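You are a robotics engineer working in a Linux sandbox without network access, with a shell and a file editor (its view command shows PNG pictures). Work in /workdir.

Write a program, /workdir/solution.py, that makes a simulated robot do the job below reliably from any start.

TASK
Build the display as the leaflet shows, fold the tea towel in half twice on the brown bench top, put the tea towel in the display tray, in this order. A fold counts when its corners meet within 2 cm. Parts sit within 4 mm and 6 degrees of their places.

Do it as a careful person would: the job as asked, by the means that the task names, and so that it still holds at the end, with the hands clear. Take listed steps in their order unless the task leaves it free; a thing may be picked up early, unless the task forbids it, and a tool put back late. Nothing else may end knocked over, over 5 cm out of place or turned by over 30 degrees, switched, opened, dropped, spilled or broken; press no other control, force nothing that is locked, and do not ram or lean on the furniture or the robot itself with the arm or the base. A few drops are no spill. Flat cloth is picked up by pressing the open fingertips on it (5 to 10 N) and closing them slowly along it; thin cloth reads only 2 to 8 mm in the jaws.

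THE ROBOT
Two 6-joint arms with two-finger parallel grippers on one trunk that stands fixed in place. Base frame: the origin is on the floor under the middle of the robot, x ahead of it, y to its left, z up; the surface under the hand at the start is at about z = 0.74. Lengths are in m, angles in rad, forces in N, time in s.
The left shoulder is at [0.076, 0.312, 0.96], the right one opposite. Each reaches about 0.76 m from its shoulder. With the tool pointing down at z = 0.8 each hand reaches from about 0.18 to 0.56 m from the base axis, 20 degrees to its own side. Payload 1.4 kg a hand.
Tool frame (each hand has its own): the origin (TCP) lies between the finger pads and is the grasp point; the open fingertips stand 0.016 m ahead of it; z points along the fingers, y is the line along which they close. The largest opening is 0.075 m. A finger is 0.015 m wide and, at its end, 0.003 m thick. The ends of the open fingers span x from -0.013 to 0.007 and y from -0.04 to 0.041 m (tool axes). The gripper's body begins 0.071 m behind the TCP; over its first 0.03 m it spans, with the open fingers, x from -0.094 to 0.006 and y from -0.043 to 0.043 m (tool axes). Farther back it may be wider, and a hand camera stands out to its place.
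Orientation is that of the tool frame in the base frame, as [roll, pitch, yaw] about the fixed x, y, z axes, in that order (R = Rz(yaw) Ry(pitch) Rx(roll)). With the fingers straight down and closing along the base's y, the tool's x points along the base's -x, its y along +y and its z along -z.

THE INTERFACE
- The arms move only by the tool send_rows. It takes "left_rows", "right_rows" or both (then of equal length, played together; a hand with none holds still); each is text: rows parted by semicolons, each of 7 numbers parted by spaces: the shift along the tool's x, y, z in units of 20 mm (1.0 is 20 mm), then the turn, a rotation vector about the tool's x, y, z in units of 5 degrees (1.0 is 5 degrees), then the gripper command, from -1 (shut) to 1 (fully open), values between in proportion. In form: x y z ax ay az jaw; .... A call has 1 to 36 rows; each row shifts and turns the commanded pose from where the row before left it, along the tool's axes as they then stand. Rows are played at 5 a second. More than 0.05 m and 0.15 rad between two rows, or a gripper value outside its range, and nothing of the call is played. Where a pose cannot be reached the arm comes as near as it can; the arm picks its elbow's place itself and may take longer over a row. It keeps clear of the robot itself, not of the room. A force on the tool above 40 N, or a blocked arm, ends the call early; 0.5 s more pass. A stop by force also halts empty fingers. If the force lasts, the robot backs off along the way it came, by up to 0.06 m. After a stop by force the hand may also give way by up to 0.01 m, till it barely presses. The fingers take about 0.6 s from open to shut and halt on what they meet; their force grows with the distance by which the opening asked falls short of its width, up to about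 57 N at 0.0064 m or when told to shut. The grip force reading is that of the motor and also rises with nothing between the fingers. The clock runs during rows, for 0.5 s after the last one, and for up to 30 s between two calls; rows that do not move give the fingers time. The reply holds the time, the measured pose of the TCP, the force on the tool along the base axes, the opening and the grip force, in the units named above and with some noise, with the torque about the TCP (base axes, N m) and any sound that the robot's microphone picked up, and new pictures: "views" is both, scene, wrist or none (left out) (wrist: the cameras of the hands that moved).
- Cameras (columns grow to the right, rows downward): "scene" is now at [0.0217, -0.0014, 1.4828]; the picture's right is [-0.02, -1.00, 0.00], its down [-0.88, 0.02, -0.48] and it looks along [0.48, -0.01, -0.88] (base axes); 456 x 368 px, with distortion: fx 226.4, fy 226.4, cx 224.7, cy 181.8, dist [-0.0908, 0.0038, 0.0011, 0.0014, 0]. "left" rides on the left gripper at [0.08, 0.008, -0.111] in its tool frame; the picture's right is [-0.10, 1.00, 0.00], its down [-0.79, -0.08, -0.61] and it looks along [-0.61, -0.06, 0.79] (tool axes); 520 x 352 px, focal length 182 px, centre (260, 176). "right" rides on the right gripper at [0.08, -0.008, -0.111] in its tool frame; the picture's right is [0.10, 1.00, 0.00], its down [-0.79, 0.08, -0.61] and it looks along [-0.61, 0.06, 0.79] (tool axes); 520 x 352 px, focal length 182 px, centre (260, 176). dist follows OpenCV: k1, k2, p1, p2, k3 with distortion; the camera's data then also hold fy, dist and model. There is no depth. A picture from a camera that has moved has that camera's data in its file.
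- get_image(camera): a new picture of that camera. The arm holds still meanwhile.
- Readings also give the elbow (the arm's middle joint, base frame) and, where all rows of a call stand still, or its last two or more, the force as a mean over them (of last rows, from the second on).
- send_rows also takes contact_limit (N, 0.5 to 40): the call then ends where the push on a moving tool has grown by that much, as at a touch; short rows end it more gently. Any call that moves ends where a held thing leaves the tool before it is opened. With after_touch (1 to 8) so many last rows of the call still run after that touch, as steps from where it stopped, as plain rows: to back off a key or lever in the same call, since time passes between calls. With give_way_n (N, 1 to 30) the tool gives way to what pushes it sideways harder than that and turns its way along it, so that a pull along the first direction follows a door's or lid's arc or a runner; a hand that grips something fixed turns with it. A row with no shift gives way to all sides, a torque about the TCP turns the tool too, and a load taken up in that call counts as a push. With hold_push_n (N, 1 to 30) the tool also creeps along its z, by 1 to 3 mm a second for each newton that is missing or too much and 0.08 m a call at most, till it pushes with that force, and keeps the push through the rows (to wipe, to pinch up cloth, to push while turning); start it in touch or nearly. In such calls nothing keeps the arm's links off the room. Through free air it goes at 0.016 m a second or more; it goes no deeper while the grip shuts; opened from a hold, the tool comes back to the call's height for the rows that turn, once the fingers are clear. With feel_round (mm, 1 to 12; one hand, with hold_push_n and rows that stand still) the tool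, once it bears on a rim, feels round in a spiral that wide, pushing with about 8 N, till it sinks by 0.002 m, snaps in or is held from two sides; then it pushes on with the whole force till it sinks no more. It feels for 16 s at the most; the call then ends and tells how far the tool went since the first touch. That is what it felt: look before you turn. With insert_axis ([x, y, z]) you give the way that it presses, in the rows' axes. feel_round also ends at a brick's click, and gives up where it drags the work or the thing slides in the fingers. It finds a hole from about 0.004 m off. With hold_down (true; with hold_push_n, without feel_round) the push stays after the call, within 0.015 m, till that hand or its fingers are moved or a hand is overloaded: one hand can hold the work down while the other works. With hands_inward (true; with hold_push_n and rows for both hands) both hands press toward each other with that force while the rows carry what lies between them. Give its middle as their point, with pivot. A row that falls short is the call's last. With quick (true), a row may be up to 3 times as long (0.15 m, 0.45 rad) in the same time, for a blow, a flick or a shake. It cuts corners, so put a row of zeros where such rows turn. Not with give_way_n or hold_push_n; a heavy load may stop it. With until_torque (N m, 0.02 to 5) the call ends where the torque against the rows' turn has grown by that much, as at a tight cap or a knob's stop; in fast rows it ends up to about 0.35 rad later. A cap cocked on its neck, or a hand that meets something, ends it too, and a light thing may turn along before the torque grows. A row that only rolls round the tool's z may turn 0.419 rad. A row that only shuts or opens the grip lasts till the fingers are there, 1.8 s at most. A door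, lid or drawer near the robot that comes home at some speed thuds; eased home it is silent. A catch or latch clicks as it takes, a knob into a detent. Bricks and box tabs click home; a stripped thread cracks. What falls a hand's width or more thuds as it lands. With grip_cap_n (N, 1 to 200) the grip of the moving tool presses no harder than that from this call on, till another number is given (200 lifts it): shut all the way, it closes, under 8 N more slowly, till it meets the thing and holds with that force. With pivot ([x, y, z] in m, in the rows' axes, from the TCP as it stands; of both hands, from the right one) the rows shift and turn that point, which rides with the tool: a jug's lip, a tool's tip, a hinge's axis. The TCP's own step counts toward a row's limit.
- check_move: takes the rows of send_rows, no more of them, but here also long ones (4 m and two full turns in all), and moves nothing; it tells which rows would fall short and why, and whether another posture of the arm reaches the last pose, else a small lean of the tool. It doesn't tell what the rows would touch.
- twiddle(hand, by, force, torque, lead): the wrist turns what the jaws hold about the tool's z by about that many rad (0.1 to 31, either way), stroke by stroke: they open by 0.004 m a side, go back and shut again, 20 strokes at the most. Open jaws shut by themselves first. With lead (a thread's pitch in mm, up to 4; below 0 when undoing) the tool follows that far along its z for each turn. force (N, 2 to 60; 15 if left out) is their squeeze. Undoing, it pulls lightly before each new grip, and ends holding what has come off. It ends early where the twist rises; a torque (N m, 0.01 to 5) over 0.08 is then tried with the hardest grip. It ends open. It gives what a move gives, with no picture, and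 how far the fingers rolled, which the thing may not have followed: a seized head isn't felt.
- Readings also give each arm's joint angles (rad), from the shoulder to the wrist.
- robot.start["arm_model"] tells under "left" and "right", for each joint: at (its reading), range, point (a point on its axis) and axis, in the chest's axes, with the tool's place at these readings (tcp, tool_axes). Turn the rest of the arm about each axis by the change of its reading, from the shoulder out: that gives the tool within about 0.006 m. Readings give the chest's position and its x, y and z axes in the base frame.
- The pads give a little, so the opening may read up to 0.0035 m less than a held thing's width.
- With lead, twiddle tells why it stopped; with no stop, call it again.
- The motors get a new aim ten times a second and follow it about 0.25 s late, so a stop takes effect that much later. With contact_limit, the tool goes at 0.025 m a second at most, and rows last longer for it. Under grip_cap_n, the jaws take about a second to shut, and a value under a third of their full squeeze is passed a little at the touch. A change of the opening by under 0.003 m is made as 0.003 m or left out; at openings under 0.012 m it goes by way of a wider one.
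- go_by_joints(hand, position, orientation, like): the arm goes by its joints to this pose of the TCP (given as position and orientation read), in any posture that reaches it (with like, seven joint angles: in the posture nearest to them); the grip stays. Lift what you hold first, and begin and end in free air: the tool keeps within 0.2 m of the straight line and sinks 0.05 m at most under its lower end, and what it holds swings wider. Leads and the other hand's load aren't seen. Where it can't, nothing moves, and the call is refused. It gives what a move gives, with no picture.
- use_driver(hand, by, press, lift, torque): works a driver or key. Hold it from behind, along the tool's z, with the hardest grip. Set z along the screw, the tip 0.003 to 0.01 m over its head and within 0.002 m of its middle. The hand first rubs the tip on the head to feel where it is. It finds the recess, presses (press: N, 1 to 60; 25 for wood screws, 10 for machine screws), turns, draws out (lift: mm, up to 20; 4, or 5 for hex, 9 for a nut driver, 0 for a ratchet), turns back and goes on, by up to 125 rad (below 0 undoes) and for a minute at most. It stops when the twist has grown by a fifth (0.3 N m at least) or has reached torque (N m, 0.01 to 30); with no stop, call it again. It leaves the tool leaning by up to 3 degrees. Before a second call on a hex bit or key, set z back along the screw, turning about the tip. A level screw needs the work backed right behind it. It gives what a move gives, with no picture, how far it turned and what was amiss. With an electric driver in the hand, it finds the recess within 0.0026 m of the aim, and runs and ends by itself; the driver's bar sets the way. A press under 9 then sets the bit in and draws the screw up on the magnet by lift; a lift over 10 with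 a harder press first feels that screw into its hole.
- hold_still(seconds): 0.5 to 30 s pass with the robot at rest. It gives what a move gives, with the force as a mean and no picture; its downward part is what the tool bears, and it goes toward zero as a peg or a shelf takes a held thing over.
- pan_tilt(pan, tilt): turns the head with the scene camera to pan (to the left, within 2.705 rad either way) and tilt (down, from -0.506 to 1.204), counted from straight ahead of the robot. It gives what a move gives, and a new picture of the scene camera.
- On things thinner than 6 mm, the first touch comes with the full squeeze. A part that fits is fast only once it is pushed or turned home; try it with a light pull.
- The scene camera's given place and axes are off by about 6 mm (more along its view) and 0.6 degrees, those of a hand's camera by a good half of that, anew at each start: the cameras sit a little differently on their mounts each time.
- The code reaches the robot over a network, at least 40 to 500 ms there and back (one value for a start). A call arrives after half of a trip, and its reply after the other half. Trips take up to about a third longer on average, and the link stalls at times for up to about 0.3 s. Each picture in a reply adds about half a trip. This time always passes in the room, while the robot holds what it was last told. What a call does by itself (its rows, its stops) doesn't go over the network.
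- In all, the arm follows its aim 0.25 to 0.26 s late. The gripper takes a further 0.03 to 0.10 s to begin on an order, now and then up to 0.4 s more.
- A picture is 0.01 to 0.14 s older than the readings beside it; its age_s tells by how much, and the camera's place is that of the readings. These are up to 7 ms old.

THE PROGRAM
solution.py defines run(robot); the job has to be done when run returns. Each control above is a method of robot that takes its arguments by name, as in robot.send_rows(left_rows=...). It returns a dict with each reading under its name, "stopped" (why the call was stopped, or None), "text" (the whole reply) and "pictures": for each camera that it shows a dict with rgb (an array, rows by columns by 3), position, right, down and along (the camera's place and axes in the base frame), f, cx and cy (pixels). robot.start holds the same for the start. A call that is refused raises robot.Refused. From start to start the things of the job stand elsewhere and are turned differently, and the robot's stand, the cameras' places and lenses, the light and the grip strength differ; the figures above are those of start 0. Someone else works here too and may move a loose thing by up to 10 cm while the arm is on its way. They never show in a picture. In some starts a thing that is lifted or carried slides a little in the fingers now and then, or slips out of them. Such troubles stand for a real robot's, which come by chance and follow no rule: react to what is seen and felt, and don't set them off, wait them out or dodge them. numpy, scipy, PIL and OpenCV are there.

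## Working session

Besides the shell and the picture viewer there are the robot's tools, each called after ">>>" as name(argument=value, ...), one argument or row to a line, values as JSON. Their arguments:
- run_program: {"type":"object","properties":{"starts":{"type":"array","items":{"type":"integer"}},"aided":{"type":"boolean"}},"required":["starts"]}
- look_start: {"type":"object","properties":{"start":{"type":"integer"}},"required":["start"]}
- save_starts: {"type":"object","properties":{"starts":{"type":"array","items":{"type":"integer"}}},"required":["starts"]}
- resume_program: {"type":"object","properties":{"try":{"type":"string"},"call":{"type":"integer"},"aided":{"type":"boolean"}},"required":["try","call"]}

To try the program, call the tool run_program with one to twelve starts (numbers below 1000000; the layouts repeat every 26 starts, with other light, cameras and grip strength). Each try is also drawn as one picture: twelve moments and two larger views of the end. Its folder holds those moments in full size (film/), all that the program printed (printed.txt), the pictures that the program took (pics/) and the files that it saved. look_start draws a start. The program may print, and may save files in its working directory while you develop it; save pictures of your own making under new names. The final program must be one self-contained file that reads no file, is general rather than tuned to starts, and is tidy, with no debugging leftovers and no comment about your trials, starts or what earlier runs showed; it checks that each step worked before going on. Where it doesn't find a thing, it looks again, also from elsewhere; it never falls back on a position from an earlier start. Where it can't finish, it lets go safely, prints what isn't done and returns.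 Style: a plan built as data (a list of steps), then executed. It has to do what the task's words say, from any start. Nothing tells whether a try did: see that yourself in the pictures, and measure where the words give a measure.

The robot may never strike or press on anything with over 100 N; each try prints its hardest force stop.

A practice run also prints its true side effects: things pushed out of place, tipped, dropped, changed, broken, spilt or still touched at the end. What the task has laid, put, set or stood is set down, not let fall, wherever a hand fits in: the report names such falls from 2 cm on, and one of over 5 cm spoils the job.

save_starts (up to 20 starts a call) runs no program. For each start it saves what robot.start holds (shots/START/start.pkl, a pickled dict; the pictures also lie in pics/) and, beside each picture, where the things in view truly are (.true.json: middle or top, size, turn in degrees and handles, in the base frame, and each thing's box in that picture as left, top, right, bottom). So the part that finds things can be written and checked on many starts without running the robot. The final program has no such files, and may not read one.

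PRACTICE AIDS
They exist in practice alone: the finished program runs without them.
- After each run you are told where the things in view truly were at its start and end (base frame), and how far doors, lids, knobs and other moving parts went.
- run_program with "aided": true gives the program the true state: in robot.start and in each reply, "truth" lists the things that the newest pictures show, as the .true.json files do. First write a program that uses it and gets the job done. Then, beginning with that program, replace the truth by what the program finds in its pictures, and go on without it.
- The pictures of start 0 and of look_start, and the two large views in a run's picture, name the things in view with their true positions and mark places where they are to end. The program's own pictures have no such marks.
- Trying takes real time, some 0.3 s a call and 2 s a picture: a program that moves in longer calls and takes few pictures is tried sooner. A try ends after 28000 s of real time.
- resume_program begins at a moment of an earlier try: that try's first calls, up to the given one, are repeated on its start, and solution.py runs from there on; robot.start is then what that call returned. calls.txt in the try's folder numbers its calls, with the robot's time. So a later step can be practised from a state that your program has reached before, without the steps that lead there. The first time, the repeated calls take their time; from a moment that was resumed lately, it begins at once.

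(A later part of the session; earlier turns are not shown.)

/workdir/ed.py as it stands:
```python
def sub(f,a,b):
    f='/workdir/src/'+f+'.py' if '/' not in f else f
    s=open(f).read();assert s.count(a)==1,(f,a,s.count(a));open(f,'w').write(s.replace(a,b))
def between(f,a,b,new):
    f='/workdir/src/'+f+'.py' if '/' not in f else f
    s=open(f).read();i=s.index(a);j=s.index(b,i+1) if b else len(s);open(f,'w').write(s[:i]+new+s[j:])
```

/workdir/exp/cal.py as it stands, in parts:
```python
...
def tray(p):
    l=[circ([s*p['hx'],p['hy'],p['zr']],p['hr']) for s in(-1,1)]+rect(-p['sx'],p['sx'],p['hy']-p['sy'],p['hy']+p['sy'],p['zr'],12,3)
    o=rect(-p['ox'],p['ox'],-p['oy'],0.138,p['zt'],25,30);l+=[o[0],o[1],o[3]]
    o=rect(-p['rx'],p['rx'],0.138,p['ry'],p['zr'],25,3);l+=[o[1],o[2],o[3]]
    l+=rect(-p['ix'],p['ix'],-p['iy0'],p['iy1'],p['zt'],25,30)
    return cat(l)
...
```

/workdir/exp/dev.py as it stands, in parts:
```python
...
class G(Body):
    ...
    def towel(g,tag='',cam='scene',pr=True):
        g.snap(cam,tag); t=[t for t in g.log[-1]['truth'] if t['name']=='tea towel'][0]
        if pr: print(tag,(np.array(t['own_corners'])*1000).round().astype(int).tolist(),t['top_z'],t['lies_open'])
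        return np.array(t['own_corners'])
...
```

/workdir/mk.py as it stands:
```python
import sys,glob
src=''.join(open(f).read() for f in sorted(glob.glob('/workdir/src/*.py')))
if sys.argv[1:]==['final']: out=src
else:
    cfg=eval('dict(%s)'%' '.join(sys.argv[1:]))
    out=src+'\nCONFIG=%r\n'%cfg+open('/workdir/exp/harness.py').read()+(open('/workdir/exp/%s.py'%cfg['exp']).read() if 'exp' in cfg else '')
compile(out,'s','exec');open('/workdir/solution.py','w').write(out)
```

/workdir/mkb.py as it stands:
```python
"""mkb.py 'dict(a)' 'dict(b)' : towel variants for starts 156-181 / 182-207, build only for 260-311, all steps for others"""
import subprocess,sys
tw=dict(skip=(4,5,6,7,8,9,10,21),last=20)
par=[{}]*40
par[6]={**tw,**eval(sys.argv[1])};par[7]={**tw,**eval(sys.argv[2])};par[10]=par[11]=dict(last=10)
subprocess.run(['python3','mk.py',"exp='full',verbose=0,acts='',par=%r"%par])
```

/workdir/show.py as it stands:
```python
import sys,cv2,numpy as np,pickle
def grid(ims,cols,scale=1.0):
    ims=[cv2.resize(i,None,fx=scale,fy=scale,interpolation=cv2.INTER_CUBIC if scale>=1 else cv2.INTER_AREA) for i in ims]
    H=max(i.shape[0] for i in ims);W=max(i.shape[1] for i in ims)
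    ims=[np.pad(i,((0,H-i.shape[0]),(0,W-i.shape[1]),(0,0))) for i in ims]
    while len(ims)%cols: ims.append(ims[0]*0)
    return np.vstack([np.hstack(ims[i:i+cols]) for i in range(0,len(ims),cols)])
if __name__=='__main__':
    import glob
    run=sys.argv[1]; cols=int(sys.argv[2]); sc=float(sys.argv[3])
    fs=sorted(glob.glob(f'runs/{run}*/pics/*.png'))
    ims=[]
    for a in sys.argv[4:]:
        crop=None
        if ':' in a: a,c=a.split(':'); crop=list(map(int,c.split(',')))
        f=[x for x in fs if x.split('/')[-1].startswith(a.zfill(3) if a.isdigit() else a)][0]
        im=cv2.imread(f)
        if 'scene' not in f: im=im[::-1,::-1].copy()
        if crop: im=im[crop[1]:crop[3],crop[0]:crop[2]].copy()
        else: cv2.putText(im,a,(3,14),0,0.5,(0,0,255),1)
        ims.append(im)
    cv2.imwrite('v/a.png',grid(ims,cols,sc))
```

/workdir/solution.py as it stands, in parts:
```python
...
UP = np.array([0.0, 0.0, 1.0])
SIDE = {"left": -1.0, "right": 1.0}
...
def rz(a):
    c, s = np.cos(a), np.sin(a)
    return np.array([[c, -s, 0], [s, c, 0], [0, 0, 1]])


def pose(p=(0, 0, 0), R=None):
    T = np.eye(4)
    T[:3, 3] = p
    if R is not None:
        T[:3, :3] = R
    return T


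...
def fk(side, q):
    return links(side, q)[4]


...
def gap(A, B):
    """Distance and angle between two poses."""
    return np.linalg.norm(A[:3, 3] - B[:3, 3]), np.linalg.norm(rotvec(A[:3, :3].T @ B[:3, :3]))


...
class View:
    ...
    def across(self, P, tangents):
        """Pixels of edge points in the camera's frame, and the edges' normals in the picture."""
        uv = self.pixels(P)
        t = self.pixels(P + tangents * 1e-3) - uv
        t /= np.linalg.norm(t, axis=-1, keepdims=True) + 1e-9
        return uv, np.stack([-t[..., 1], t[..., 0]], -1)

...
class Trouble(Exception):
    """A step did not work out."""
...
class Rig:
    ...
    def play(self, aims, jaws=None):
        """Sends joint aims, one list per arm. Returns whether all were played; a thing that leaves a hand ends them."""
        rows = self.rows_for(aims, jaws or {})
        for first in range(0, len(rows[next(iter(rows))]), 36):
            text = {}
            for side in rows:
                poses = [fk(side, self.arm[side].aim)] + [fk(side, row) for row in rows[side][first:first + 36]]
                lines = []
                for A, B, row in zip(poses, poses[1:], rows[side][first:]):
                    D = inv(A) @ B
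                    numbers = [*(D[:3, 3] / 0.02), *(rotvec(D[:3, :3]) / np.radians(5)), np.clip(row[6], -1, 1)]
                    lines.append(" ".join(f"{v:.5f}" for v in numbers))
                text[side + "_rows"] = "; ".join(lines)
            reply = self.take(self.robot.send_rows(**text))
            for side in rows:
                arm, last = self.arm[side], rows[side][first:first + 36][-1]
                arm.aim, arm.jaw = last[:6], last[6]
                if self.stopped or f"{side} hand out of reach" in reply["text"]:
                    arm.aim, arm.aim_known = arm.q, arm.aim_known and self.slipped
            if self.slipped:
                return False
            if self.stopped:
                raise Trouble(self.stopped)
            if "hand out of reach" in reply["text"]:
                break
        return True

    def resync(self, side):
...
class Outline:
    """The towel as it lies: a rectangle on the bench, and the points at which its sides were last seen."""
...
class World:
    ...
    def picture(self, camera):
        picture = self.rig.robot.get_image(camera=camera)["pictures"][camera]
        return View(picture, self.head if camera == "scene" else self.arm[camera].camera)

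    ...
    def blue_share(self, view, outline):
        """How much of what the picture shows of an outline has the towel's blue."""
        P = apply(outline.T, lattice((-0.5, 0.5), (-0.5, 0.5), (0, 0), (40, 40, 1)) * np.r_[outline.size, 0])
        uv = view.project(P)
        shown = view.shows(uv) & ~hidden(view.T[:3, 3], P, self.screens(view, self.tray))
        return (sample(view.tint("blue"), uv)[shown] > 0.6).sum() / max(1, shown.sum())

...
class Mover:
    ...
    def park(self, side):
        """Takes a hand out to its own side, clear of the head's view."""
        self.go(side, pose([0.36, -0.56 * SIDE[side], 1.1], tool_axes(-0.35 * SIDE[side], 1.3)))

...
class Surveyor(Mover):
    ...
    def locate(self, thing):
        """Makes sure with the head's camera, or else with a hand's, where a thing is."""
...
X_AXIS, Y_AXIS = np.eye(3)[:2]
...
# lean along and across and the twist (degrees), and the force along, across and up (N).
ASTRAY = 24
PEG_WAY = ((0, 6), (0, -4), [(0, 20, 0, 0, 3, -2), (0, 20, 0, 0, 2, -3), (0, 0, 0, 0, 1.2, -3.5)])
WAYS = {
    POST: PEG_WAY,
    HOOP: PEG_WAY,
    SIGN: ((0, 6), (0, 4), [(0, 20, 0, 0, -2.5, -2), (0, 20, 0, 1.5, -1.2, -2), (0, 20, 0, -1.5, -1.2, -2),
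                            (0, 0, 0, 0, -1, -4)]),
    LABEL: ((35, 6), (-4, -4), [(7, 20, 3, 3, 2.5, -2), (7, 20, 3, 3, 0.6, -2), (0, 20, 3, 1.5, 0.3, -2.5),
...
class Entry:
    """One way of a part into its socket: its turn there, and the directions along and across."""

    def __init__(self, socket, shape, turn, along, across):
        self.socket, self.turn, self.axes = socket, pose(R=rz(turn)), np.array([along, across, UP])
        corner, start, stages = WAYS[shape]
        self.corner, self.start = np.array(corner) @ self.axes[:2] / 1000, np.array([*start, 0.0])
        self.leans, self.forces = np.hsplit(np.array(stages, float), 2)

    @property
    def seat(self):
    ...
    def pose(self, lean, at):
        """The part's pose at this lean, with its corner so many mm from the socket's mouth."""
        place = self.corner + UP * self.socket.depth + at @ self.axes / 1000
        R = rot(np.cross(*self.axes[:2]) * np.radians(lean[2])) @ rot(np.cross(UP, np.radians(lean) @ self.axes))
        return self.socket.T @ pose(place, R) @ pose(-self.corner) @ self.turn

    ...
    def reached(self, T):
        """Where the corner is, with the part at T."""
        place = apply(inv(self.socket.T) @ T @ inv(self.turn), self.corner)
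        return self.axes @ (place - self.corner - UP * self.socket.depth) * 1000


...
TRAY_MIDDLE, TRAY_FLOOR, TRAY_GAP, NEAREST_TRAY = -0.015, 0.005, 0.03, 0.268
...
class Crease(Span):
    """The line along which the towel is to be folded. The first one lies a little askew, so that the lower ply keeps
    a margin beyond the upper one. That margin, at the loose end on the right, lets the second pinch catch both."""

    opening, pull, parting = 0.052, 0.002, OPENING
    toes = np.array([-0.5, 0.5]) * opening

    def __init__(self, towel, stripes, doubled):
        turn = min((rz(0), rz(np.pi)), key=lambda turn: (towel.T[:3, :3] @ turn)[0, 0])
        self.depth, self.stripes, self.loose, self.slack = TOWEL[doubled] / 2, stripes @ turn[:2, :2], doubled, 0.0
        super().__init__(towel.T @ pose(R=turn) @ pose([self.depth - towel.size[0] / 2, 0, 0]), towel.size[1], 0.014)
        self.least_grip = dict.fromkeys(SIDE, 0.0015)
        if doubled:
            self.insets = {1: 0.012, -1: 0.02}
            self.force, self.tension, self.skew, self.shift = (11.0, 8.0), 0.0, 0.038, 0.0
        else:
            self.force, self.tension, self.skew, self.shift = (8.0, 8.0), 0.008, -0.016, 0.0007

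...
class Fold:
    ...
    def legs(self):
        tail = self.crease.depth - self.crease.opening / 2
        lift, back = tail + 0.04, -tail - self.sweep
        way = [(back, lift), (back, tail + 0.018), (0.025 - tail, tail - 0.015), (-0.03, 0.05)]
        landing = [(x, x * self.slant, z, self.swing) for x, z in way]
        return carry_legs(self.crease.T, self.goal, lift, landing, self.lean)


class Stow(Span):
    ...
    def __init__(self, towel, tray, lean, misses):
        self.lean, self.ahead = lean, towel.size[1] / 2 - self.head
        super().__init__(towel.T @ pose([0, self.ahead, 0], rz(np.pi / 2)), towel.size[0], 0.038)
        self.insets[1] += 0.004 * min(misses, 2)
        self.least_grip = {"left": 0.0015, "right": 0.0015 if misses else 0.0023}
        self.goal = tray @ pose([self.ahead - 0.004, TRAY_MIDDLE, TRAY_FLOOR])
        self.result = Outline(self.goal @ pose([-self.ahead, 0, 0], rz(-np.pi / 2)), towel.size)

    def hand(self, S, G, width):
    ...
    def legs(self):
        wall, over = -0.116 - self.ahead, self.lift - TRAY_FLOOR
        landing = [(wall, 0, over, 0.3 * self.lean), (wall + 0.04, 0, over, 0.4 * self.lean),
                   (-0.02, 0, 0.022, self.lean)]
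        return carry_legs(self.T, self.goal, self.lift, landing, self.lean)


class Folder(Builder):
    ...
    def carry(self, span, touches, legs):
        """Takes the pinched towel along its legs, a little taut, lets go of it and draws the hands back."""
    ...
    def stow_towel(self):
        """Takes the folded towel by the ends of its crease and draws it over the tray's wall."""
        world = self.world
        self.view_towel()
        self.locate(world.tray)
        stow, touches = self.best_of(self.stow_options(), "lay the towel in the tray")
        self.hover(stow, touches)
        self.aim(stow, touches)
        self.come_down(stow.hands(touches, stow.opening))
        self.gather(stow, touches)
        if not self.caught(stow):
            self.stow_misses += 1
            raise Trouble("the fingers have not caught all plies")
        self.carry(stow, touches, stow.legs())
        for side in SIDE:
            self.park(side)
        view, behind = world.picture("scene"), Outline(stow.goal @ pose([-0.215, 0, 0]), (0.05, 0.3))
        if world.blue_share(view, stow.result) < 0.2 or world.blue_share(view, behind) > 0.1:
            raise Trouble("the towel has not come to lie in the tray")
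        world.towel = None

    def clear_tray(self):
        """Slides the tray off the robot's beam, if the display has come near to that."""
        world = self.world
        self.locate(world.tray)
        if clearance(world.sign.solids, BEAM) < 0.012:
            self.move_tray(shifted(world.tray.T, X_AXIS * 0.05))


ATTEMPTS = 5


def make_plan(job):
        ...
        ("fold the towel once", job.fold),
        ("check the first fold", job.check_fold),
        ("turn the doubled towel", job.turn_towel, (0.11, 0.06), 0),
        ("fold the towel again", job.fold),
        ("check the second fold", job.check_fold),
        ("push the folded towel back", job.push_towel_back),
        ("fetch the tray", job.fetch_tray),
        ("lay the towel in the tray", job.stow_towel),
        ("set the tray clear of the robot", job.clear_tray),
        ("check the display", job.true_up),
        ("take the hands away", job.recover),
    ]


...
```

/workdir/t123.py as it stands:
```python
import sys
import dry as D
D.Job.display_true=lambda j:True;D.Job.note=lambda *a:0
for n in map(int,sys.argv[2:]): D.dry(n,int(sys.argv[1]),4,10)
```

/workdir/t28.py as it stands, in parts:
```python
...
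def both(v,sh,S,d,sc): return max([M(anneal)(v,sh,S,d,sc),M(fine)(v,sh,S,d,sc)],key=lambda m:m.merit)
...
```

```bash
cd /workdir; cp -r src /tmp/src_0125; python3 - <<'E'
from ed import *
sub('h_rig','''                if self.stopped or f"{side} hand out of reach" in reply["text"]:
                    arm.aim, arm.aim_known = arm.q, arm.aim_known and self.slipped
''','''                if self.stopped:
                    arm.aim, arm.aim_known = arm.q, arm.aim_known and self.slipped
                elif f"{side} hand out of reach" in reply["text"]:
                    near = np.dot(gap(fk(side, arm.aim), fk(side, arm.q)), (1, 0.1)) < 0.04
                    arm.aim, arm.aim_known = arm.aim if near else arm.q, False
''')
sub('n_display','''ASTRAY = 24
''','''ASTRAY = 24
PEG_SEARCH = (0, 3, -3, 6, -6)
''')
sub('n_display','''    """One way of a part into its socket: its turn there, and the directions along and across."""
''','''    """One way of a part into its socket: its turn there, and the directions along and across. A peg that has missed
    its hole seeks it some mm farther along."""
''')
sub('n_display','''        self.leans, self.forces = np.hsplit(np.array(stages, float), 2)
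''','''        self.leans, self.forces = np.hsplit(np.array(stages, float), 2)
        self.mouth = X_AXIS * PEG_SEARCH[socket.misses % len(PEG_SEARCH)] * (WAYS[shape] is PEG_WAY)
''')
sub('n_display','UP * self.socket.depth + at @ self.axes / 1000','UP * self.socket.depth + (self.mouth + at) @ self.axes / 1000')
sub('n_display','- UP * self.socket.depth) * 1000\n','- UP * self.socket.depth) * 1000 - self.mouth\n')
sub('o_towel','''    """The line along which the towel is to be folded. The first one lies a little askew, so that the lower ply keeps
    a margin beyond the upper one. That margin, at the loose end on the right, lets the second pinch catch both."""
''','''    """The line along which the towel is to be folded. It lies a little askew, as the cloth shears when it is lifted.
    At the loose end of the second one, on the right, the fingertips stand on the very margin, to catch both plies."""
''')
sub('o_towel','0.008, -0.016, 0.0007','0.008, -0.0105, 0.0007')
sub('o_towel','''        self.result = Outline(self.goal @ pose([-self.ahead, 0, 0], rz(-np.pi / 2)), towel.size)
''','')
sub('o_towel','''        self.carry(stow, touches, stow.legs())
        for side in SIDE:
            self.park(side)
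        view, behind = world.picture("scene"), Outline(stow.goal @ pose([-0.215, 0, 0]), (0.05, 0.3))
        if world.blue_share(view, stow.result) < 0.2 or world.blue_share(view, behind) > 0.1:
            raise Trouble("the towel has not come to lie in the tray")
        world.towel = None

    def clear_tray(self):
        """Slides the tray off the robot's beam, if the display has come near to that."""
        world = self.world
        self.locate(world.tray)
''','''        self.carry(stow, touches, stow.legs())
        world.towel = None

    def check_stow(self):
        """Makes sure that the towel's blue is seen in the tray, and not behind it."""
        world = self.world
        for side in SIDE:
            self.park(side)
        self.locate(world.tray)
        view = world.picture("scene")
        inside, behind = (world.blue_share(view, Outline(world.tray.T @ pose([x, TRAY_MIDDLE, TRAY_FLOOR]), size))
                          for x, size in ((0, (0.16, 0.23)), (-0.158, (0.05, 0.3))))
        if inside < 0.2 or behind > 0.1:
            raise Trouble("the towel has not come to lie in the tray")

    def clear_tray(self):
        """Slides the tray off the robot's beam, if the display has come near to that."""
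        world = self.world
''')
sub('z_main','''        ("set the tray clear of the robot", job.clear_tray),
''','''        ("check the towel in the tray", job.check_stow),
        ("set the tray clear of the robot", job.clear_tray),
''')
E
grep -n "class Outline" -A14 src/*.py; cat dt2.sh; grep -n "result\|stow" mkb.py dev*.py t1[12][0-9].py 2>/dev/null | head -20; python3 mk.py final; python3 lint.py; wc solution.py
```

```text
src/i_world.py:62:class Outline:
src/i_world.py-63-    """The towel as it lies: a rectangle on the bench, and the points at which its sides were last seen."""
src/i_world.py-64-
src/i_world.py-65-    def __init__(self, T, size):
src/i_world.py-66-        self.T, self.size, self.seen = T, np.array(size, float), [np.zeros((0, 3))] * 4
src/i_world.py-67-
src/i_world.py-68-    @property
src/i_world.py-69-    def middle(self):
src/i_world.py-70-        return self.T[:3, 3]
src/i_world.py-71-
src/i_world.py-72-    @property
src/i_world.py-73-    def corners(self):
src/i_world.py-74-        return apply(self.T, lattice((-0.5, 0.5), (-0.5, 0.5), (0, 0), (2, 2, 1)) * np.r_[self.size, 0])
src/i_world.py-75-
src/i_world.py-76-    def complete(self, size, front):
(OMP_NUM_THREADS=1 python3 t30.py $1 > /tmp/a.txt & OMP_NUM_THREADS=1 python3 t30.py $2 > /tmp/b.txt; wait); cat /tmp/a.txt /tmp/b.txt
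unused defs ['run']
unused names {'_'} attrs set()
imports []
undefined {'trouble'}
  hand ['width']
  hand ['width']
dups []
  2767  17217 138723 solution.py
```

```bash
cd /workdir; cat t30.py | head -60; cat lib.py | head -20; (OMP_NUM_THREADS=1 timeout 100 python3 t123.py 1 18 > /tmp/c.txt 2>&1 & OMP_NUM_THREADS=1 timeout 100 python3 t30.py 0 > /tmp/a.txt 2>&1; wait); tail -5 /tmp/c.txt /tmp/a.txt | cut -c1-400
```

```text
from dry import *
import dry as D,os
World.blue_share=lambda w,v,o:0.6*(o.size[0]>0.1);World.find_towel=lambda w,v:True;World.towel_moved=lambda *a:False
World.stripe=lambda *a:None;Job.edge_miss=lambda *a:0.0;World.cloth_edge=lambda *a:np.zeros((0,3));Job.strip=lambda *a:np.tile(np.sin(np.arange(401)/20),(9,1))
desc=lambda p:' '.join('%s%.0f'%(h[0],np.degrees(np.arcsin(np.clip(G[2,0],-1,1)))*-1) for h,G in p.items())
def lay(job,span,p,*a):
    L=D.F.lay;g=L.goal;D.F.notes.append('%s %.0f '%(g[:2,3].round(2),np.degrees(heading_of(-g[:3,0])))+desc(p)+' L%.1f s%.0f'%(L.lean,1000*getattr(L,'sweep',0))+('' if job.care==1 else '!'))
    D.F.grip.update(left=0,right=0)
for nm in ('pinch','gather'): wrapm(Job,nm,lambda j,*a:D.F.grip.update(left=.003,right=.003))
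wrapm(Job,'carry',None,lay)
b=Job.best_of
def best(job,o,what):
    r=b(job,o,what);D.F.last=r
    if what in ('fold the towel','lay the towel in the tray'): D.F.lay=r[0]
    if 'turn' in what or 'room' in what:
        _,G,path,res=r[-1];path=[T@inv(path[-1])@res.T for T in path];oh=[100*(job.world.front-Outline(T,job.world.towel.size).corners[:,0].min()) for T in path]
        D.F.notes.append(' '.join('%s%.0f'%(h[0],np.degrees(np.arccos(-G[2,2]))) for h,G in G.items())+'%s %.0f oh%.0f/%.0f j%.0f'%(path[-1][:2,3].round(2),np.degrees(heading_of(path[-1][:3,0])),max(oh),oh[-1],1000*max(gap(a,b)[0] for a,b in zip(path,path[1:])))+('' if job.care==1 else '!'))
    return r
Job.best_of=best
def plan(job):
    job.world.stripes=np.ones(2);w=job.world;w.tray.put(None,pose([max(0.36,w.towel.corners[:,0].min()+0.09),w.towel.corners[:,1].min()-0.06-RAIL_Y,BENCH_Z]),STANDING,STANDING)
    for name,f,*a in make_plan(job):
        if name.startswith('fit'): a[0].put(a[1].host,a[1].T,SEATED,SEATED)
    return make_plan(job)[11:int(os.environ.get("LAST",20))+1]
D.make_plan=plan
if __name__=='__main__':
  for n in map(int,sys.argv[1:]): dry(n,int(os.environ.get("SEED",0)),0)
import time,glob,pickle,json,sys
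for _f in sorted(glob.glob('/workdir/src/*.py')): exec(compile(open(_f).read(),_f,'exec'))
from show import grid
np.set_printoptions(precision=3,suppress=True,linewidth=180)
def wire(v,solids,scale=2,flip=True,col=(0,255,0)):
    im=cv2.resize(v.rgb[:,:,::-1].astype(np.uint8),None,fx=scale,fy=scale,interpolation=cv2.INTER_CUBIC)
    for s,T in solids:
        P=apply(inv(v.T)@T,s.skin);P=P[P[:,2]>0.01]
        if len(P)<3: continue
        uv=np.clip((v.pixels(P)+0.5)*scale-0.5,-5000,5000)
        cv2.polylines(im,[cv2.convexHull(np.rint(uv).astype(np.int32))],True,col,1)
    return im[::-1,::-1].copy() if flip else im
def load_state(run,n):
    names={k:v for k,v in globals().items() if isinstance(v,(type,Shape))};names['spy']=None
    class U(pickle.Unpickler):
        def persistent_load(s,k): return names[k]
    return U(open(glob.glob(f'/workdir/runs/{run}*/state_{n}.pkl')[0],'rb')).load()
def who(job,side,q,ignore=()):
    arm=job.arm[side];o=job.arm[OTHER[side]];mine=arm.solids(q,arm.width);held=[s for t in job.held(side) for s in placed(t.shape.solids,arm.tool_at(q)@t.local)]
    groups={t.name:t.solids for t in job.world.things if t not in job.held(side) and t not in ignore};groups.update(bench=BENCH,beam=BEAM,other=o.solids(o.q,o.width))
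tail: option used in invalid context -- 5
```

```bash
cd /workdir; cut -c1-400 /tmp/c.txt; cut -c1-400 /tmp/a.txt; LAST=22 OMP_NUM_THREADS=1 timeout 100 python3 t30.py 1 2>&1 | cut -c1-300 | tail -n 8; python3 mk.py final; python3 -c "import solution"
```

```text
18 | d | pL sL pR i | pL h i | pL h(0.5) i | pL sL pR i i | pL h i | 20s
0 | d | l0 r17[ 0.44 -0.  ] 180 oh8/3 j4 | [0.27 0.  ] -0 l9 r9 L0.3 s125 | | l17 r0[0.4 0. ] 0 oh4/-1 j1 | [0.42 0.  ] -0 l17 r26 L0.8 s125 | | l26 r33[0.58 0.  ] 90 oh-18/-26 j12 | d d | [0.3 0. ] -0 l9 r17 L-0.2 s0 7s
1 | d | l39 r17[0.44 0.  ] -180 oh10/8 j7 | [0.32 0.  ] -0 l26 r17 L0.3 s125 | | l26 r0[0.44 0.  ] 0 oh5/1 j0 | [0.41 0.  ] -0 l17 r26 L0.8 s125 | | l26 r33[ 0.6 -0. ] 90 oh-12/-23 j11 | d d | [0.32 0.  ] -0 l26 r17 L-0.2 s0 | | 6s
```

>>> run_program(
  starts=[1014,1015,1017,1019,1021,1022,1026,1028,1033,1034,1036,1037],
)

```text
start 1014: the program ran to its end; ended at 1356 s after 644 calls; force stops 0; side effects: none; picture: runs/065_start1014/film.png
truly, at the start (base frame, m): display tray middle [0.516, -0.34, 0.754], turned -53.0 degrees; sign post middle [0.56, 0.524, 0.799], turned 166.0 degrees; sign post middle [0.549, 0.48, 0.799], turned 166.0 degrees; dark green sign middle [0.363, 0.565, 0.765], turned 139.0 degrees; cream label block middle [0.317, 0.4, 0.763], turned -12.0 degrees; little woven hoop middle [0.534, 0.417, 0.788], turned -104.0 degrees; tea towel middle [0.445, 0.11, 0.741], its own corners [[0.279, -0.123, 0.741], [0.596, -0.127, 0.745], [0.604, 0.335, 0.741], [0.287, 0.338, 0.741]], 100% lying open; brown bench top top [0.63, 0.1, 0.74], turned -90.0 degrees; display tray top [0.506, -0.347, 0.745], turned -53.0 degrees; post block middle [0.546, 0.465, 0.751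], turned -104.0 degrees
truly, at the end (base frame, m): display tray middle [0.335, 0.001, 0.754], turned 175.0 degrees; dark green sign middle [0.322, -0.148, 0.861], turned 175.0 degrees; cream label block middle [0.323, -0.149, 0.777], turned 175.0 degrees; little woven hoop middle [0.322, -0.147, 0.912], turned 175.0 degrees; tea towel middle [0.333, 0.016, 0.751], its own corners [[0.401, -0.093, 0.746], [0.396, -0.092, 0.756], [0.387, -0.105, 0.749], [0.407, -0.095, 0.748]], 26% lying open; brown bench top top [0.63, 0.1, 0.74], turned -90.0 degrees; display tray top [0.336, 0.013, 0.745], turned 175.0 degrees; post block middle [0.546, 0.466, 0.751], turned -103.0 degrees
Trouble when trying to fit the sign: the sign has slipped in the fingers
The job is done.

start 1015: the program ran to its end; ended at 1342 s after 665 calls; force stops 0; side effects: none; picture: runs/065_start1015/film.png
truly, at the start (base frame, m): display tray middle [0.551, -0.407, 0.754], turned 26.0 degrees; sign post middle [0.496, 0.45, 0.799], turned -173.0 degrees; sign post middle [0.502, 0.405, 0.799], turned -173.0 degrees; dark green sign middle [0.62, 0.601, 0.765], turned -9.0 degrees; cream label block middle [0.385, 0.36, 0.763], turned -76.0 degrees; little woven hoop middle [0.51, 0.341, 0.788], turned -83.0 degrees; tea towel middle [0.541, 0.031, 0.741], its own corners [[0.374, -0.201, 0.741], [0.691, -0.206, 0.745], [0.701, 0.255, 0.741], [0.384, 0.26, 0.741]], 100% lying open; brown bench top top [0.68, 0.05, 0.74], turned -90.0 degrees; display tray top [0.556, -0.418, 0.745], turned 26.0 degrees; post block middle [0.504, 0.39, 0.751], turned -83.0 degrees
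truly, at the end (base frame, m): display tray middle [0.379, -0.052, 0.754], turned -171.0 degrees; dark green sign middle [0.404, -0.2, 0.861], turned 10.0 degrees; cream label block middle [0.404, -0.201, 0.777], turned 9.0 degrees; little woven hoop middle [0.404, -0.2, 0.912], turned 9.0 degrees; tea towel middle [0.376, -0.034, 0.751], its own corners [[0.467, -0.139, 0.746], [0.454, -0.127, 0.757], [0.453, -0.132, 0.749], [0.461, -0.134, 0.748]], 26% lying open; brown bench top top [0.68, 0.05, 0.74], turned -90.0 degrees; display tray top [0.377, -0.041, 0.745], turned -171.0 degrees; post block middle [0.505, 0.391, 0.751], turned -84.0 degrees
The job is done.

start 1017: the program ran to its end; ended at 1349 s after 686 calls; force stops 0; side effects: none; picture: runs/065_start1017/film.png
truly, at the start (base frame, m): display tray middle [0.502, -0.433, 0.754], turned 29.0 degrees; sign post middle [0.595, 0.437, 0.799], turned -177.0 degrees; sign post middle [0.598, 0.393, 0.799], turned -177.0 degrees; dark green sign middle [0.327, 0.401, 0.765], turned -114.0 degrees; cream label block middle [0.436, 0.314, 0.763], turned -56.0 degrees; little woven hoop middle [0.602, 0.328, 0.788], turned -87.0 degrees; tea towel middle [0.375, 0.009, 0.741], its own corners [[0.199, -0.216, 0.741], [0.515, -0.234, 0.745], [0.544, 0.226, 0.741], [0.227, 0.244, 0.741]], 100% lying open; brown bench top top [0.58, 0.0, 0.74], turned -90.0 degrees; display tray top [0.508, -0.443, 0.745], turned 29.0 degrees; post block middle [0.599, 0.378, 0.751], turned -87.0 degrees; display leaflet middle [0.688, 0.004, 0.873], turned -96.0 degrees
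truly, at the end (base frame, m): display tray middle [0.293, -0.016, 0.754], turned 179.0 degrees; dark green sign middle [0.289, -0.167, 0.861], turned -1.0 degrees; cream label block middle [0.289, -0.166, 0.777], turned 179.0 degrees; little woven hoop middle [0.289, -0.167, 0.912], turned -1.0 degrees; tea towel middle [0.295, -0.011, 0.753], its own corners [[0.359, -0.121, 0.746], [0.369, -0.113, 0.756], [0.366, -0.115, 0.748], [0.371, -0.115, 0.746]], 25% lying open; brown bench top top [0.58, 0.0, 0.74], turned -90.0 degrees; display tray top [0.293, -0.004, 0.745], turned 179.0 degrees
Trouble when trying to fit the hoop: the right arm does not follow its aim
Trouble when trying to fit the hoop: the right hand missed the hoop
The job is done.

start 1019: the program ran to its end; ended at 1312 s after 653 calls; force stops 0; side effects: none; picture: runs/065_start1019/film.png
truly, at the start (base frame, m): display tray middle [0.487, -0.419, 0.754], turned 94.0 degrees; sign post middle [0.598, 0.338, 0.799], turned 147.0 degrees; sign post middle [0.574, 0.3, 0.799], turned 147.0 degrees; dark green sign middle [0.434, 0.357, 0.765], turned -108.0 degrees; cream label block middle [0.314, 0.221, 0.763], turned 167.0 degrees; little woven hoop middle [0.539, 0.246, 0.788], turned -123.0 degrees; tea towel middle [0.445, -0.04, 0.741], its own corners [[0.279, -0.273, 0.741], [0.596, -0.277, 0.745], [0.604, 0.185, 0.741], [0.287, 0.188, 0.741]], 100% lying open; brown bench top top [0.63, -0.05, 0.74], turned -90.0 degrees; display tray top [0.499, -0.418, 0.745], turned 94.0 degrees; post block middle [0.566, 0.287, 0.751], turned -123.0 degrees
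truly, at the end (base frame, m): display tray middle [0.349, -0.02, 0.754], turned -180.0 degrees; dark green sign middle [0.35, -0.171, 0.861], turned 1.0 degrees; cream label block middle [0.351, -0.171, 0.777], turned 0.0 degrees; little woven hoop middle [0.35, -0.172, 0.912], turned -180.0 degrees; tea towel middle [0.35, 0.006, 0.753], its own corners [[0.434, -0.097, 0.746], [0.423, -0.097, 0.756], [0.427, -0.097, 0.749], [0.427, -0.092, 0.748]], 24% lying open; brown bench top top [0.63, -0.05, 0.74], turned -90.0 degrees; display tray top [0.349, -0.008, 0.745], turned -180.0 degrees
Trouble when trying to fit the hoop: the hoop is not to be had this way
The job is done.

start 1021: the program ran to its end; ended at 1772 s after 692 calls; force stops 0; side effects: none; picture: runs/065_start1021/film.png
truly, at the start (base frame, m): display tray middle [0.54, -0.397, 0.754], turned 119.0 degrees; sign post middle [0.475, 0.465, 0.799], turned 168.0 degrees; sign post middle [0.466, 0.421, 0.799], turned 168.0 degrees; dark green sign middle [0.368, 0.418, 0.765], turned -106.0 degrees; cream label block middle [0.707, 0.38, 0.763], turned 108.0 degrees; little woven hoop middle [0.452, 0.357, 0.788], turned -102.0 degrees; tea towel middle [0.445, 0.06, 0.741], its own corners [[0.279, -0.173, 0.741], [0.596, -0.177, 0.745], [0.604, 0.285, 0.741], [0.287, 0.288, 0.741]], 100% lying open; brown bench top top [0.63, 0.05, 0.74], turned -90.0 degrees; display tray top [0.55, -0.391, 0.745], turned 119.0 degrees; post block middle [0.463, 0.406, 0.751], turned -102.0 degrees
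truly, at the end (base frame, m): display tray middle [0.32, -0.008, 0.754], turned 178.0 degrees; dark green sign middle [0.316, -0.159, 0.861], turned -2.0 degrees; cream label block middle [0.316, -0.159, 0.777], turned 178.0 degrees; little woven hoop middle [0.316, -0.159, 0.912], turned 178.0 degrees; tea towel middle [0.318, 0.009, 0.752], its own corners [[0.393, -0.095, 0.746], [0.391, -0.096, 0.756], [0.398, -0.097, 0.748], [0.397, -0.094, 0.747]], 27% lying open; brown bench top top [0.63, 0.05, 0.74], turned -90.0 degrees; display tray top [0.32, 0.004, 0.745], turned 178.0 degrees; post block middle [0.46, 0.408, 0.751], turned -105.0 degrees
Trouble when trying to fit the label: the right hand missed the label
The job is done.

start 1022: the program ran to its end; ended at 1475 s after 630 calls; force stops 0; side effects: none; picture: runs/065_start1022/film.png
truly, at the start (base frame, m): display tray middle [0.445, -0.388, 0.754], turned 3.0 degrees; sign post middle [0.481, 0.457, 0.799], turned -144.0 degrees; sign post middle [0.508, 0.42, 0.799], turned -144.0 degrees; dark green sign middle [0.281, 0.523, 0.765], turned 113.0 degrees; cream label block middle [0.288, 0.334, 0.763], turned 30.0 degrees; little woven hoop middle [0.546, 0.368, 0.788], turned -54.0 degrees; tea towel middle [0.422, 0.04, 0.741], its own corners [[0.258, -0.194, 0.741], [0.574, -0.196, 0.745], [0.58, 0.265, 0.741], [0.263, 0.267, 0.741]], 100% lying open; brown bench top top [0.58, 0.05, 0.74], turned -90.0 degrees; display tray top [0.446, -0.4, 0.745], turned 3.0 degrees; post block middle [0.517, 0.408, 0.751], turned -54.0 degrees
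truly, at the end (base frame, m): display tray middle [0.286, -0.012, 0.754], turned 178.0 degrees; dark green sign middle [0.281, -0.162, 0.861], turned 179.0 degrees; cream label block middle [0.282, -0.162, 0.777], turned 178.0 degrees; little woven hoop middle [0.282, -0.161, 0.912], turned -1.0 degrees; tea towel middle [0.279, 0.005, 0.752], its own corners [[0.343, -0.101, 0.746], [0.343, -0.107, 0.755], [0.36, -0.103, 0.746], [0.342, -0.097, 0.748]], 27% lying open; brown bench top top [0.58, 0.05, 0.74], turned -90.0 degrees; display tray top [0.286, 0.0, 0.745], turned 178.0 degrees; post block middle [0.516, 0.408, 0.751], turned -55.0 degrees
The job is done.

start 1026: the program ran to its end; ended at 1864 s after 768 calls; force stops 0; side effects: none; picture: runs/065_start1026/film.png
truly, at the start (base frame, m): display tray middle [0.426, -0.482, 0.754], turned 85.0 degrees; sign post middle [0.509, 0.353, 0.799], turned 156.0 degrees; sign post middle [0.49, 0.312, 0.799], turned 156.0 degrees; dark green sign middle [0.321, 0.248, 0.765], turned -9.0 degrees; cream label block middle [0.272, 0.389, 0.763], turned 69.0 degrees; little woven hoop middle [0.464, 0.252, 0.788], turned -114.0 degrees; tea towel middle [0.395, -0.04, 0.741], its own corners [[0.229, -0.273, 0.741], [0.546, -0.277, 0.745], [0.554, 0.185, 0.741], [0.237, 0.188, 0.741]], 100% lying open; brown bench top top [0.58, -0.05, 0.74], turned -90.0 degrees; display tray top [0.438, -0.483, 0.745], turned 85.0 degrees; post block middle [0.484, 0.298, 0.751], turned -114.0 degrees
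truly, at the end (base frame, m): display tray middle [0.32, -0.02, 0.754], turned -177.0 degrees; dark green sign middle [0.327, -0.171, 0.861], turned -177.0 degrees; cream label block middle [0.328, -0.17, 0.777], turned 3.0 degrees; little woven hoop middle [0.328, -0.171, 0.912], turned -177.0 degrees; tea towel middle [0.319, -0.003, 0.751], its own corners [[0.393, -0.111, 0.746], [0.386, -0.109, 0.755], [0.398, -0.105, 0.748], [0.397, -0.107, 0.747]], 26% lying open; brown bench top top [0.58, -0.05, 0.74], turned -90.0 degrees; display tray top [0.319, -0.008, 0.745], turned -177.0 degrees
Trouble when trying to fit the label: the right hand missed the label
Trouble when trying to fit the first post: the left camera gets no view of the first post's place
Trouble when trying to fit the hoop: the hoop is not to be had this way
The job is done.

start 1028: the program ran to its end; ended at 979 s after 432 calls; force stops 0; side effects: none; picture: runs/065_start1028/film.png
truly, at the start (base frame, m): display tray middle [0.549, -0.425, 0.754], turned 86.0 degrees; sign post middle [0.517, 0.368, 0.799], turned 180.0 degrees; sign post middle [0.517, 0.323, 0.799], turned 180.0 degrees; dark green sign middle [0.338, 0.4, 0.765], turned 83.0 degrees; cream label block middle [0.651, 0.366, 0.763], turned -142.0 degrees; little woven hoop middle [0.517, 0.258, 0.788], turned -90.0 degrees; tea towel middle [0.445, -0.04, 0.741], its own corners [[0.279, -0.273, 0.741], [0.596, -0.277, 0.745], [0.604, 0.185, 0.741], [0.287, 0.188, 0.741]], 100% lying open; brown bench top top [0.63, -0.05, 0.74], turned -90.0 degrees; post block middle [0.517, 0.308, 0.751], turned -90.0 degrees
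truly, at the end (base frame, m): display tray middle [0.352, -0.473, 0.754], turned -3.0 degrees; sign post middle [0.419, -0.326, 0.801], turned 76.0 degrees; sign post middle [0.299, -0.321, 0.801], turned 97.0 degrees; dark green sign middle [0.359, -0.324, 0.861], turned -3.0 degrees; cream label block middle [0.36, -0.323, 0.777], turned 178.0 degrees; little woven hoop middle [0.397, 0.04, 0.746], turned -11.0 degrees; tea towel middle [0.445, -0.04, 0.741], its own corners [[0.279, -0.273, 0.741], [0.596, -0.277, 0.745], [0.604, 0.185, 0.741], [0.287, 0.186, 0.741]], 100% lying open; brown bench top top [0.63, -0.05, 0.74], turned -90.0 degrees; display tray top [0.351, -0.485, 0.745], turned -3.0 degrees
Trouble when trying to fit the hoop: the right hand missed the hoop
Trouble when trying to fit the hoop: the right hand missed the hoop
Trouble when trying to fit the hoop: the right hand missed the hoop
Trouble when trying to fit the hoop: the right hand missed the hoop
Trouble when trying to fit the hoop: the right hand missed the hoop
Not done: fit the hoop; set the display straight; slide the tray aside; turn the towel; fold the towel once; check the first fold; turn the doubled towel; fold the towel again; check the second fold; push the folded towel back; fetch the tray; lay the towel in the tray; check the towel in the tray; set the tray clear of the robot; check the display; take the hands away

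start 1033: the program ran to its end; ended at 1332 s after 666 calls; force stops 0; side effects: none; picture: runs/065_start1033/film.png
truly, at the start (base frame, m): display tray middle [0.517, -0.351, 0.754], turned 17.0 degrees; sign post middle [0.555, 0.574, 0.799], turned -170.0 degrees; sign post middle [0.563, 0.53, 0.799], turned -170.0 degrees; dark green sign middle [0.475, 0.463, 0.765], turned -85.0 degrees; cream label block middle [0.295, 0.384, 0.763], turned 15.0 degrees; little woven hoop middle [0.574, 0.466, 0.788], turned -80.0 degrees; tea towel middle [0.495, 0.118, 0.741], its own corners [[0.347, -0.127, 0.741], [0.663, -0.107, 0.745], [0.637, 0.354, 0.741], [0.321, 0.334, 0.741]], 100% lying open; brown bench top top [0.63, 0.1, 0.74], turned -90.0 degrees; display tray top [0.52, -0.362, 0.745], turned 17.0 degrees; post block middle [0.565, 0.515, 0.751], turned -80.0 degrees
truly, at the end (base frame, m): display tray middle [0.334, -0.003, 0.754], turned 174.0 degrees; dark green sign middle [0.317, -0.153, 0.861], turned -6.0 degrees; cream label block middle [0.318, -0.152, 0.777], turned 174.0 degrees; little woven hoop middle [0.317, -0.153, 0.912], turned 174.0 degrees; tea towel middle [0.329, 0.007, 0.75], its own corners [[0.386, -0.119, 0.746], [0.375, -0.106, 0.754], [0.396, -0.1, 0.748], [0.376, -0.112, 0.748]], 26% lying open; brown bench top top [0.63, 0.1, 0.74], turned -90.0 degrees; display tray top [0.336, 0.009, 0.745], turned 174.0 degrees; post block middle [0.561, 0.513, 0.751], turned -76.0 degrees
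The job is done.

start 1034: the program ran to its end; ended at 1318 s after 627 calls; force stops 0; side effects: none; picture: runs/065_start1034/film.png
truly, at the start (base frame, m): display tray middle [0.493, -0.347, 0.754], turned -9.0 degrees; sign post middle [0.448, 0.517, 0.799], turned -149.0 degrees; sign post middle [0.472, 0.479, 0.799], turned -149.0 degrees; dark green sign middle [0.431, 0.616, 0.765], turned 8.0 degrees; cream label block middle [0.296, 0.44, 0.763], turned -83.0 degrees; little woven hoop middle [0.506, 0.423, 0.788], turned -59.0 degrees; tea towel middle [0.464, 0.094, 0.741], its own corners [[0.298, -0.139, 0.741], [0.615, -0.143, 0.745], [0.623, 0.319, 0.741], [0.306, 0.322, 0.741]], 100% lying open; brown bench top top [0.63, 0.1, 0.74], turned -90.0 degrees; display tray top [0.491, -0.359, 0.745], turned -9.0 degrees; post block middle [0.48, 0.466, 0.751], turned -59.0 degrees
truly, at the end (base frame, m): display tray middle [0.28, -0.064, 0.754], turned -177.0 degrees; dark green sign middle [0.287, -0.213, 0.861], turned -177.0 degrees; cream label block middle [0.288, -0.214, 0.777], turned -177.0 degrees; little woven hoop middle [0.287, -0.213, 0.912], turned 2.0 degrees; tea towel middle [0.278, -0.041, 0.751], its own corners [[0.357, -0.126, 0.746], [0.347, -0.151, 0.754], [0.348, -0.156, 0.748], [0.357, -0.142, 0.747]], 26% lying open; brown bench top top [0.63, 0.1, 0.74], turned -90.0 degrees; display tray top [0.279, -0.052, 0.745], turned -177.0 degrees; post block middle [0.481, 0.467, 0.751], turned -57.0 degrees
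The job is done.

start 1036: the program ran to its end; ended at 1338 s after 675 calls; force stops 0; side effects: none; picture: runs/065_start1036/film.png
truly, at the start (base frame, m): display tray middle [0.492, -0.461, 0.754], turned 81.0 degrees; sign post middle [0.462, 0.382, 0.799], turned -147.0 degrees; sign post middle [0.486, 0.344, 0.799], turned -147.0 degrees; dark green sign middle [0.384, 0.296, 0.765], turned 98.0 degrees; cream label block middle [0.302, 0.365, 0.763], turned 27.0 degrees; little woven hoop middle [0.521, 0.289, 0.788], turned -57.0 degrees; tea towel middle [0.395, -0.04, 0.741], its own corners [[0.229, -0.273, 0.741], [0.546, -0.277, 0.745], [0.554, 0.185, 0.741], [0.237, 0.188, 0.741]], 100% lying open; brown bench top top [0.58, -0.05, 0.74], turned -90.0 degrees; display tray top [0.504, -0.463, 0.745], turned 81.0 degrees; post block middle [0.494, 0.331, 0.751], turned -57.0 degrees
truly, at the end (base frame, m): display tray middle [0.256, -0.034, 0.754], turned -177.0 degrees; dark green sign middle [0.264, -0.184, 0.861], turned -177.0 degrees; cream label block middle [0.265, -0.185, 0.777], turned -177.0 degrees; little woven hoop middle [0.264, -0.184, 0.912], turned 3.0 degrees; tea towel middle [0.252, -0.017, 0.75], its own corners [[0.343, -0.105, 0.746], [0.324, -0.12, 0.756], [0.322, -0.132, 0.746], [0.347, -0.106, 0.748]], 27% lying open; brown bench top top [0.58, -0.05, 0.74], turned -90.0 degrees; display tray top [0.255, -0.023, 0.745], turned -177.0 degrees; post block middle [0.494, 0.333, 0.751], turned -58.0 degrees
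Trouble when trying to check the display: the display does not stand true
The job is done.

start 1037: the program ran to its end; ended at 1568 s after 755 calls; force stops 0; side effects: none; picture: runs/065_start1037/film.png
truly, at the start (base frame, m): display tray middle [0.453, -0.516, 0.754], turned -94.0 degrees; sign post middle [0.626, 0.325, 0.799], turned 173.0 degrees; sign post middle [0.621, 0.28, 0.799], turned 173.0 degrees; dark green sign middle [0.375, 0.327, 0.765], turned 70.0 degrees; cream label block middle [0.469, 0.23, 0.763], turned -179.0 degrees; little woven hoop middle [0.613, 0.216, 0.788], turned -97.0 degrees; tea towel middle [0.445, -0.09, 0.741], its own corners [[0.279, -0.323, 0.741], [0.596, -0.327, 0.745], [0.604, 0.135, 0.741], [0.287, 0.138, 0.741]], 100% lying open; brown bench top top [0.63, -0.1, 0.74], turned -90.0 degrees; display tray top [0.441, -0.515, 0.745], turned -94.0 degrees; post block middle [0.619, 0.265, 0.751], turned -97.0 degrees
truly, at the end (base frame, m): display tray middle [0.343, -0.008, 0.754], turned 179.0 degrees; sign post middle [0.281, -0.158, 0.801], turned -101.0 degrees; sign post middle [0.401, -0.159, 0.801], turned -80.0 degrees; dark green sign middle [0.341, -0.159, 0.861], turned 179.0 degrees; cream label block middle [0.341, -0.159, 0.777], turned -1.0 degrees; little woven hoop middle [0.341, -0.16, 0.912], turned -1.0 degrees; tea towel middle [0.343, 0.015, 0.752], its own corners [[0.42, -0.092, 0.746], [0.403, -0.089, 0.755], [0.429, -0.077, 0.749], [0.425, -0.094, 0.748]], 26% lying open; brown bench top top [0.63, -0.1, 0.74], turned -90.0 degrees; display tray top [0.343, 0.004, 0.745], turned 179.0 degrees
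Trouble when trying to fit the sign: something has left the right hand
The job is done.
```

```bash
cd /workdir; cp solution.py /tmp/sol_065.py; cp -r src /tmp/src_065; ls runs/065_start1028 runs/065_start1028/pics | tail -60; cat > meas.py <<'E'
import sys,re,numpy as np,itertools
data={
1014:[[0.401,-0.093,0.746],[0.396,-0.092,0.756],[0.387,-0.105,0.749],[0.407,-0.095,0.748]],
1015:[[0.467,-0.139,0.746],[0.454,-0.127,0.757],[0.453,-0.132,0.749],[0.461,-0.134,0.748]],
1017:[[0.359,-0.121,0.746],[0.369,-0.113,0.756],[0.366,-0.115,0.748],[0.371,-0.115,0.746]],
1019:[[0.434,-0.097,0.746],[0.423,-0.097,0.756],[0.427,-0.097,0.749],[0.427,-0.092,0.748]],
1021:[[0.393,-0.095,0.746],[0.391,-0.096,0.756],[0.398,-0.097,0.748],[0.397,-0.094,0.747]],
1022:[[0.343,-0.101,0.746],[0.343,-0.107,0.755],[0.36,-0.103,0.746],[0.342,-0.097,0.748]],
1026:[[0.393,-0.111,0.746],[0.386,-0.109,0.755],[0.398,-0.105,0.748],[0.397,-0.107,0.747]],
1033:[[0.386,-0.119,0.746],[0.375,-0.106,0.754],[0.396,-0.1,0.748],[0.376,-0.112,0.748]],
1034:[[0.357,-0.126,0.746],[0.347,-0.151,0.754],[0.348,-0.156,0.748],[0.357,-0.142,0.747]],
1036:[[0.343,-0.105,0.746],[0.324,-0.12,0.756],[0.322,-0.132,0.746],[0.347,-0.106,0.748]],
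1037:[[0.42,-0.092,0.746],[0.403,-0.089,0.755],[0.429,-0.077,0.749],[0.425,-0.094,0.748]]}
def show(data):
  for k,c in data.items():
    c=np.array(c)*1000
    P=list(itertools.combinations(range(4),2))
    print(k,'3D %.1f'%max(np.linalg.norm(c[i]-c[j]) for i,j in P),'2D %.1f'%max(np.linalg.norm((c[i]-c[j])[:2]) for i,j in P),'centre %.1f'%np.linalg.norm(c-c.mean(0),axis=1).max(),' '.join('%d%d:%d,%d'%(i,j,*(c[j]-c[i])[:2].round()) for i,j in P))
if __name__=='__main__': show(data)
E
python3 meas.py
```

```text
357_left.json
357_left.png
359_left.json
359_left.png
366_left.json
366_left.png
369_left.json
369_left.png
371_right.json
371_right.png
373_right.json
373_right.png
375_right.json
375_right.png
388_scene.json
388_scene.png
390_left.json
390_left.png
393_right.json
393_right.png
396_right.json
396_right.png
398_right.json
398_right.png
408_scene.json
408_scene.png
410_left.json
410_left.png
412_right.json
412_right.png
414_right.json
414_right.png
416_right.json
416_right.png
427_scene.json
427_scene.png
429_left.json
429_left.png
431_right.json
431_right.png
433_right.json
433_right.png
435_right.json
435_right.png
447_scene.json
447_scene.png
449_left.json
449_left.png
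451_right.json
451_right.png
453_right.json
453_right.png
455_right.json
455_right.png
468_left.json
468_left.png
475_left.json
475_left.png
478_scene.json
478_scene.png
1014 3D 22.4 2D 22.4 centre 13.9 01:-5,1 02:-14,-12 03:6,-2 12:-9,-13 13:11,-3 23:20,10
1015 3D 20.8 2D 17.7 centre 11.0 01:-13,12 02:-14,7 03:-6,5 12:-1,-5 13:7,-7 23:8,-2
1017 3D 16.2 2D 13.4 centre 9.3 01:10,8 02:7,6 03:12,6 12:-3,-2 13:2,-2 23:5,0
1019 3D 14.9 2D 11.0 centre 7.9 01:-11,0 02:-7,0 03:-7,5 12:4,0 13:4,5 23:0,5
1021 3D 11.0 2D 7.1 centre 7.7 01:-2,-1 02:5,-2 03:4,1 12:7,-1 13:6,2 23:-1,3
1022 3D 19.6 2D 19.0 centre 13.3 01:0,-6 02:17,-2 03:-1,4 12:17,4 13:-1,10 23:-18,6
1026 3D 14.5 2D 12.6 centre 9.7 01:-7,2 02:5,6 03:4,4 12:12,4 13:11,2 23:-1,-2
1033 3D 23.3 2D 23.3 centre 15.8 01:-11,13 02:10,19 03:-10,7 12:21,6 13:1,-6 23:-20,-12
1034 3D 31.4 2D 31.3 centre 18.6 01:-10,-25 02:-9,-30 03:0,-16 12:1,-5 13:10,9 23:9,14
1036 3D 36.1 2D 36.1 centre 20.4 01:-19,-15 02:-21,-27 03:4,-1 12:-2,-12 13:23,14 23:25,26
1037 3D 29.3 2D 28.6 centre 17.2 01:-17,3 02:9,15 03:5,-2 12:26,12 13:22,-5 23:-4,-17
```

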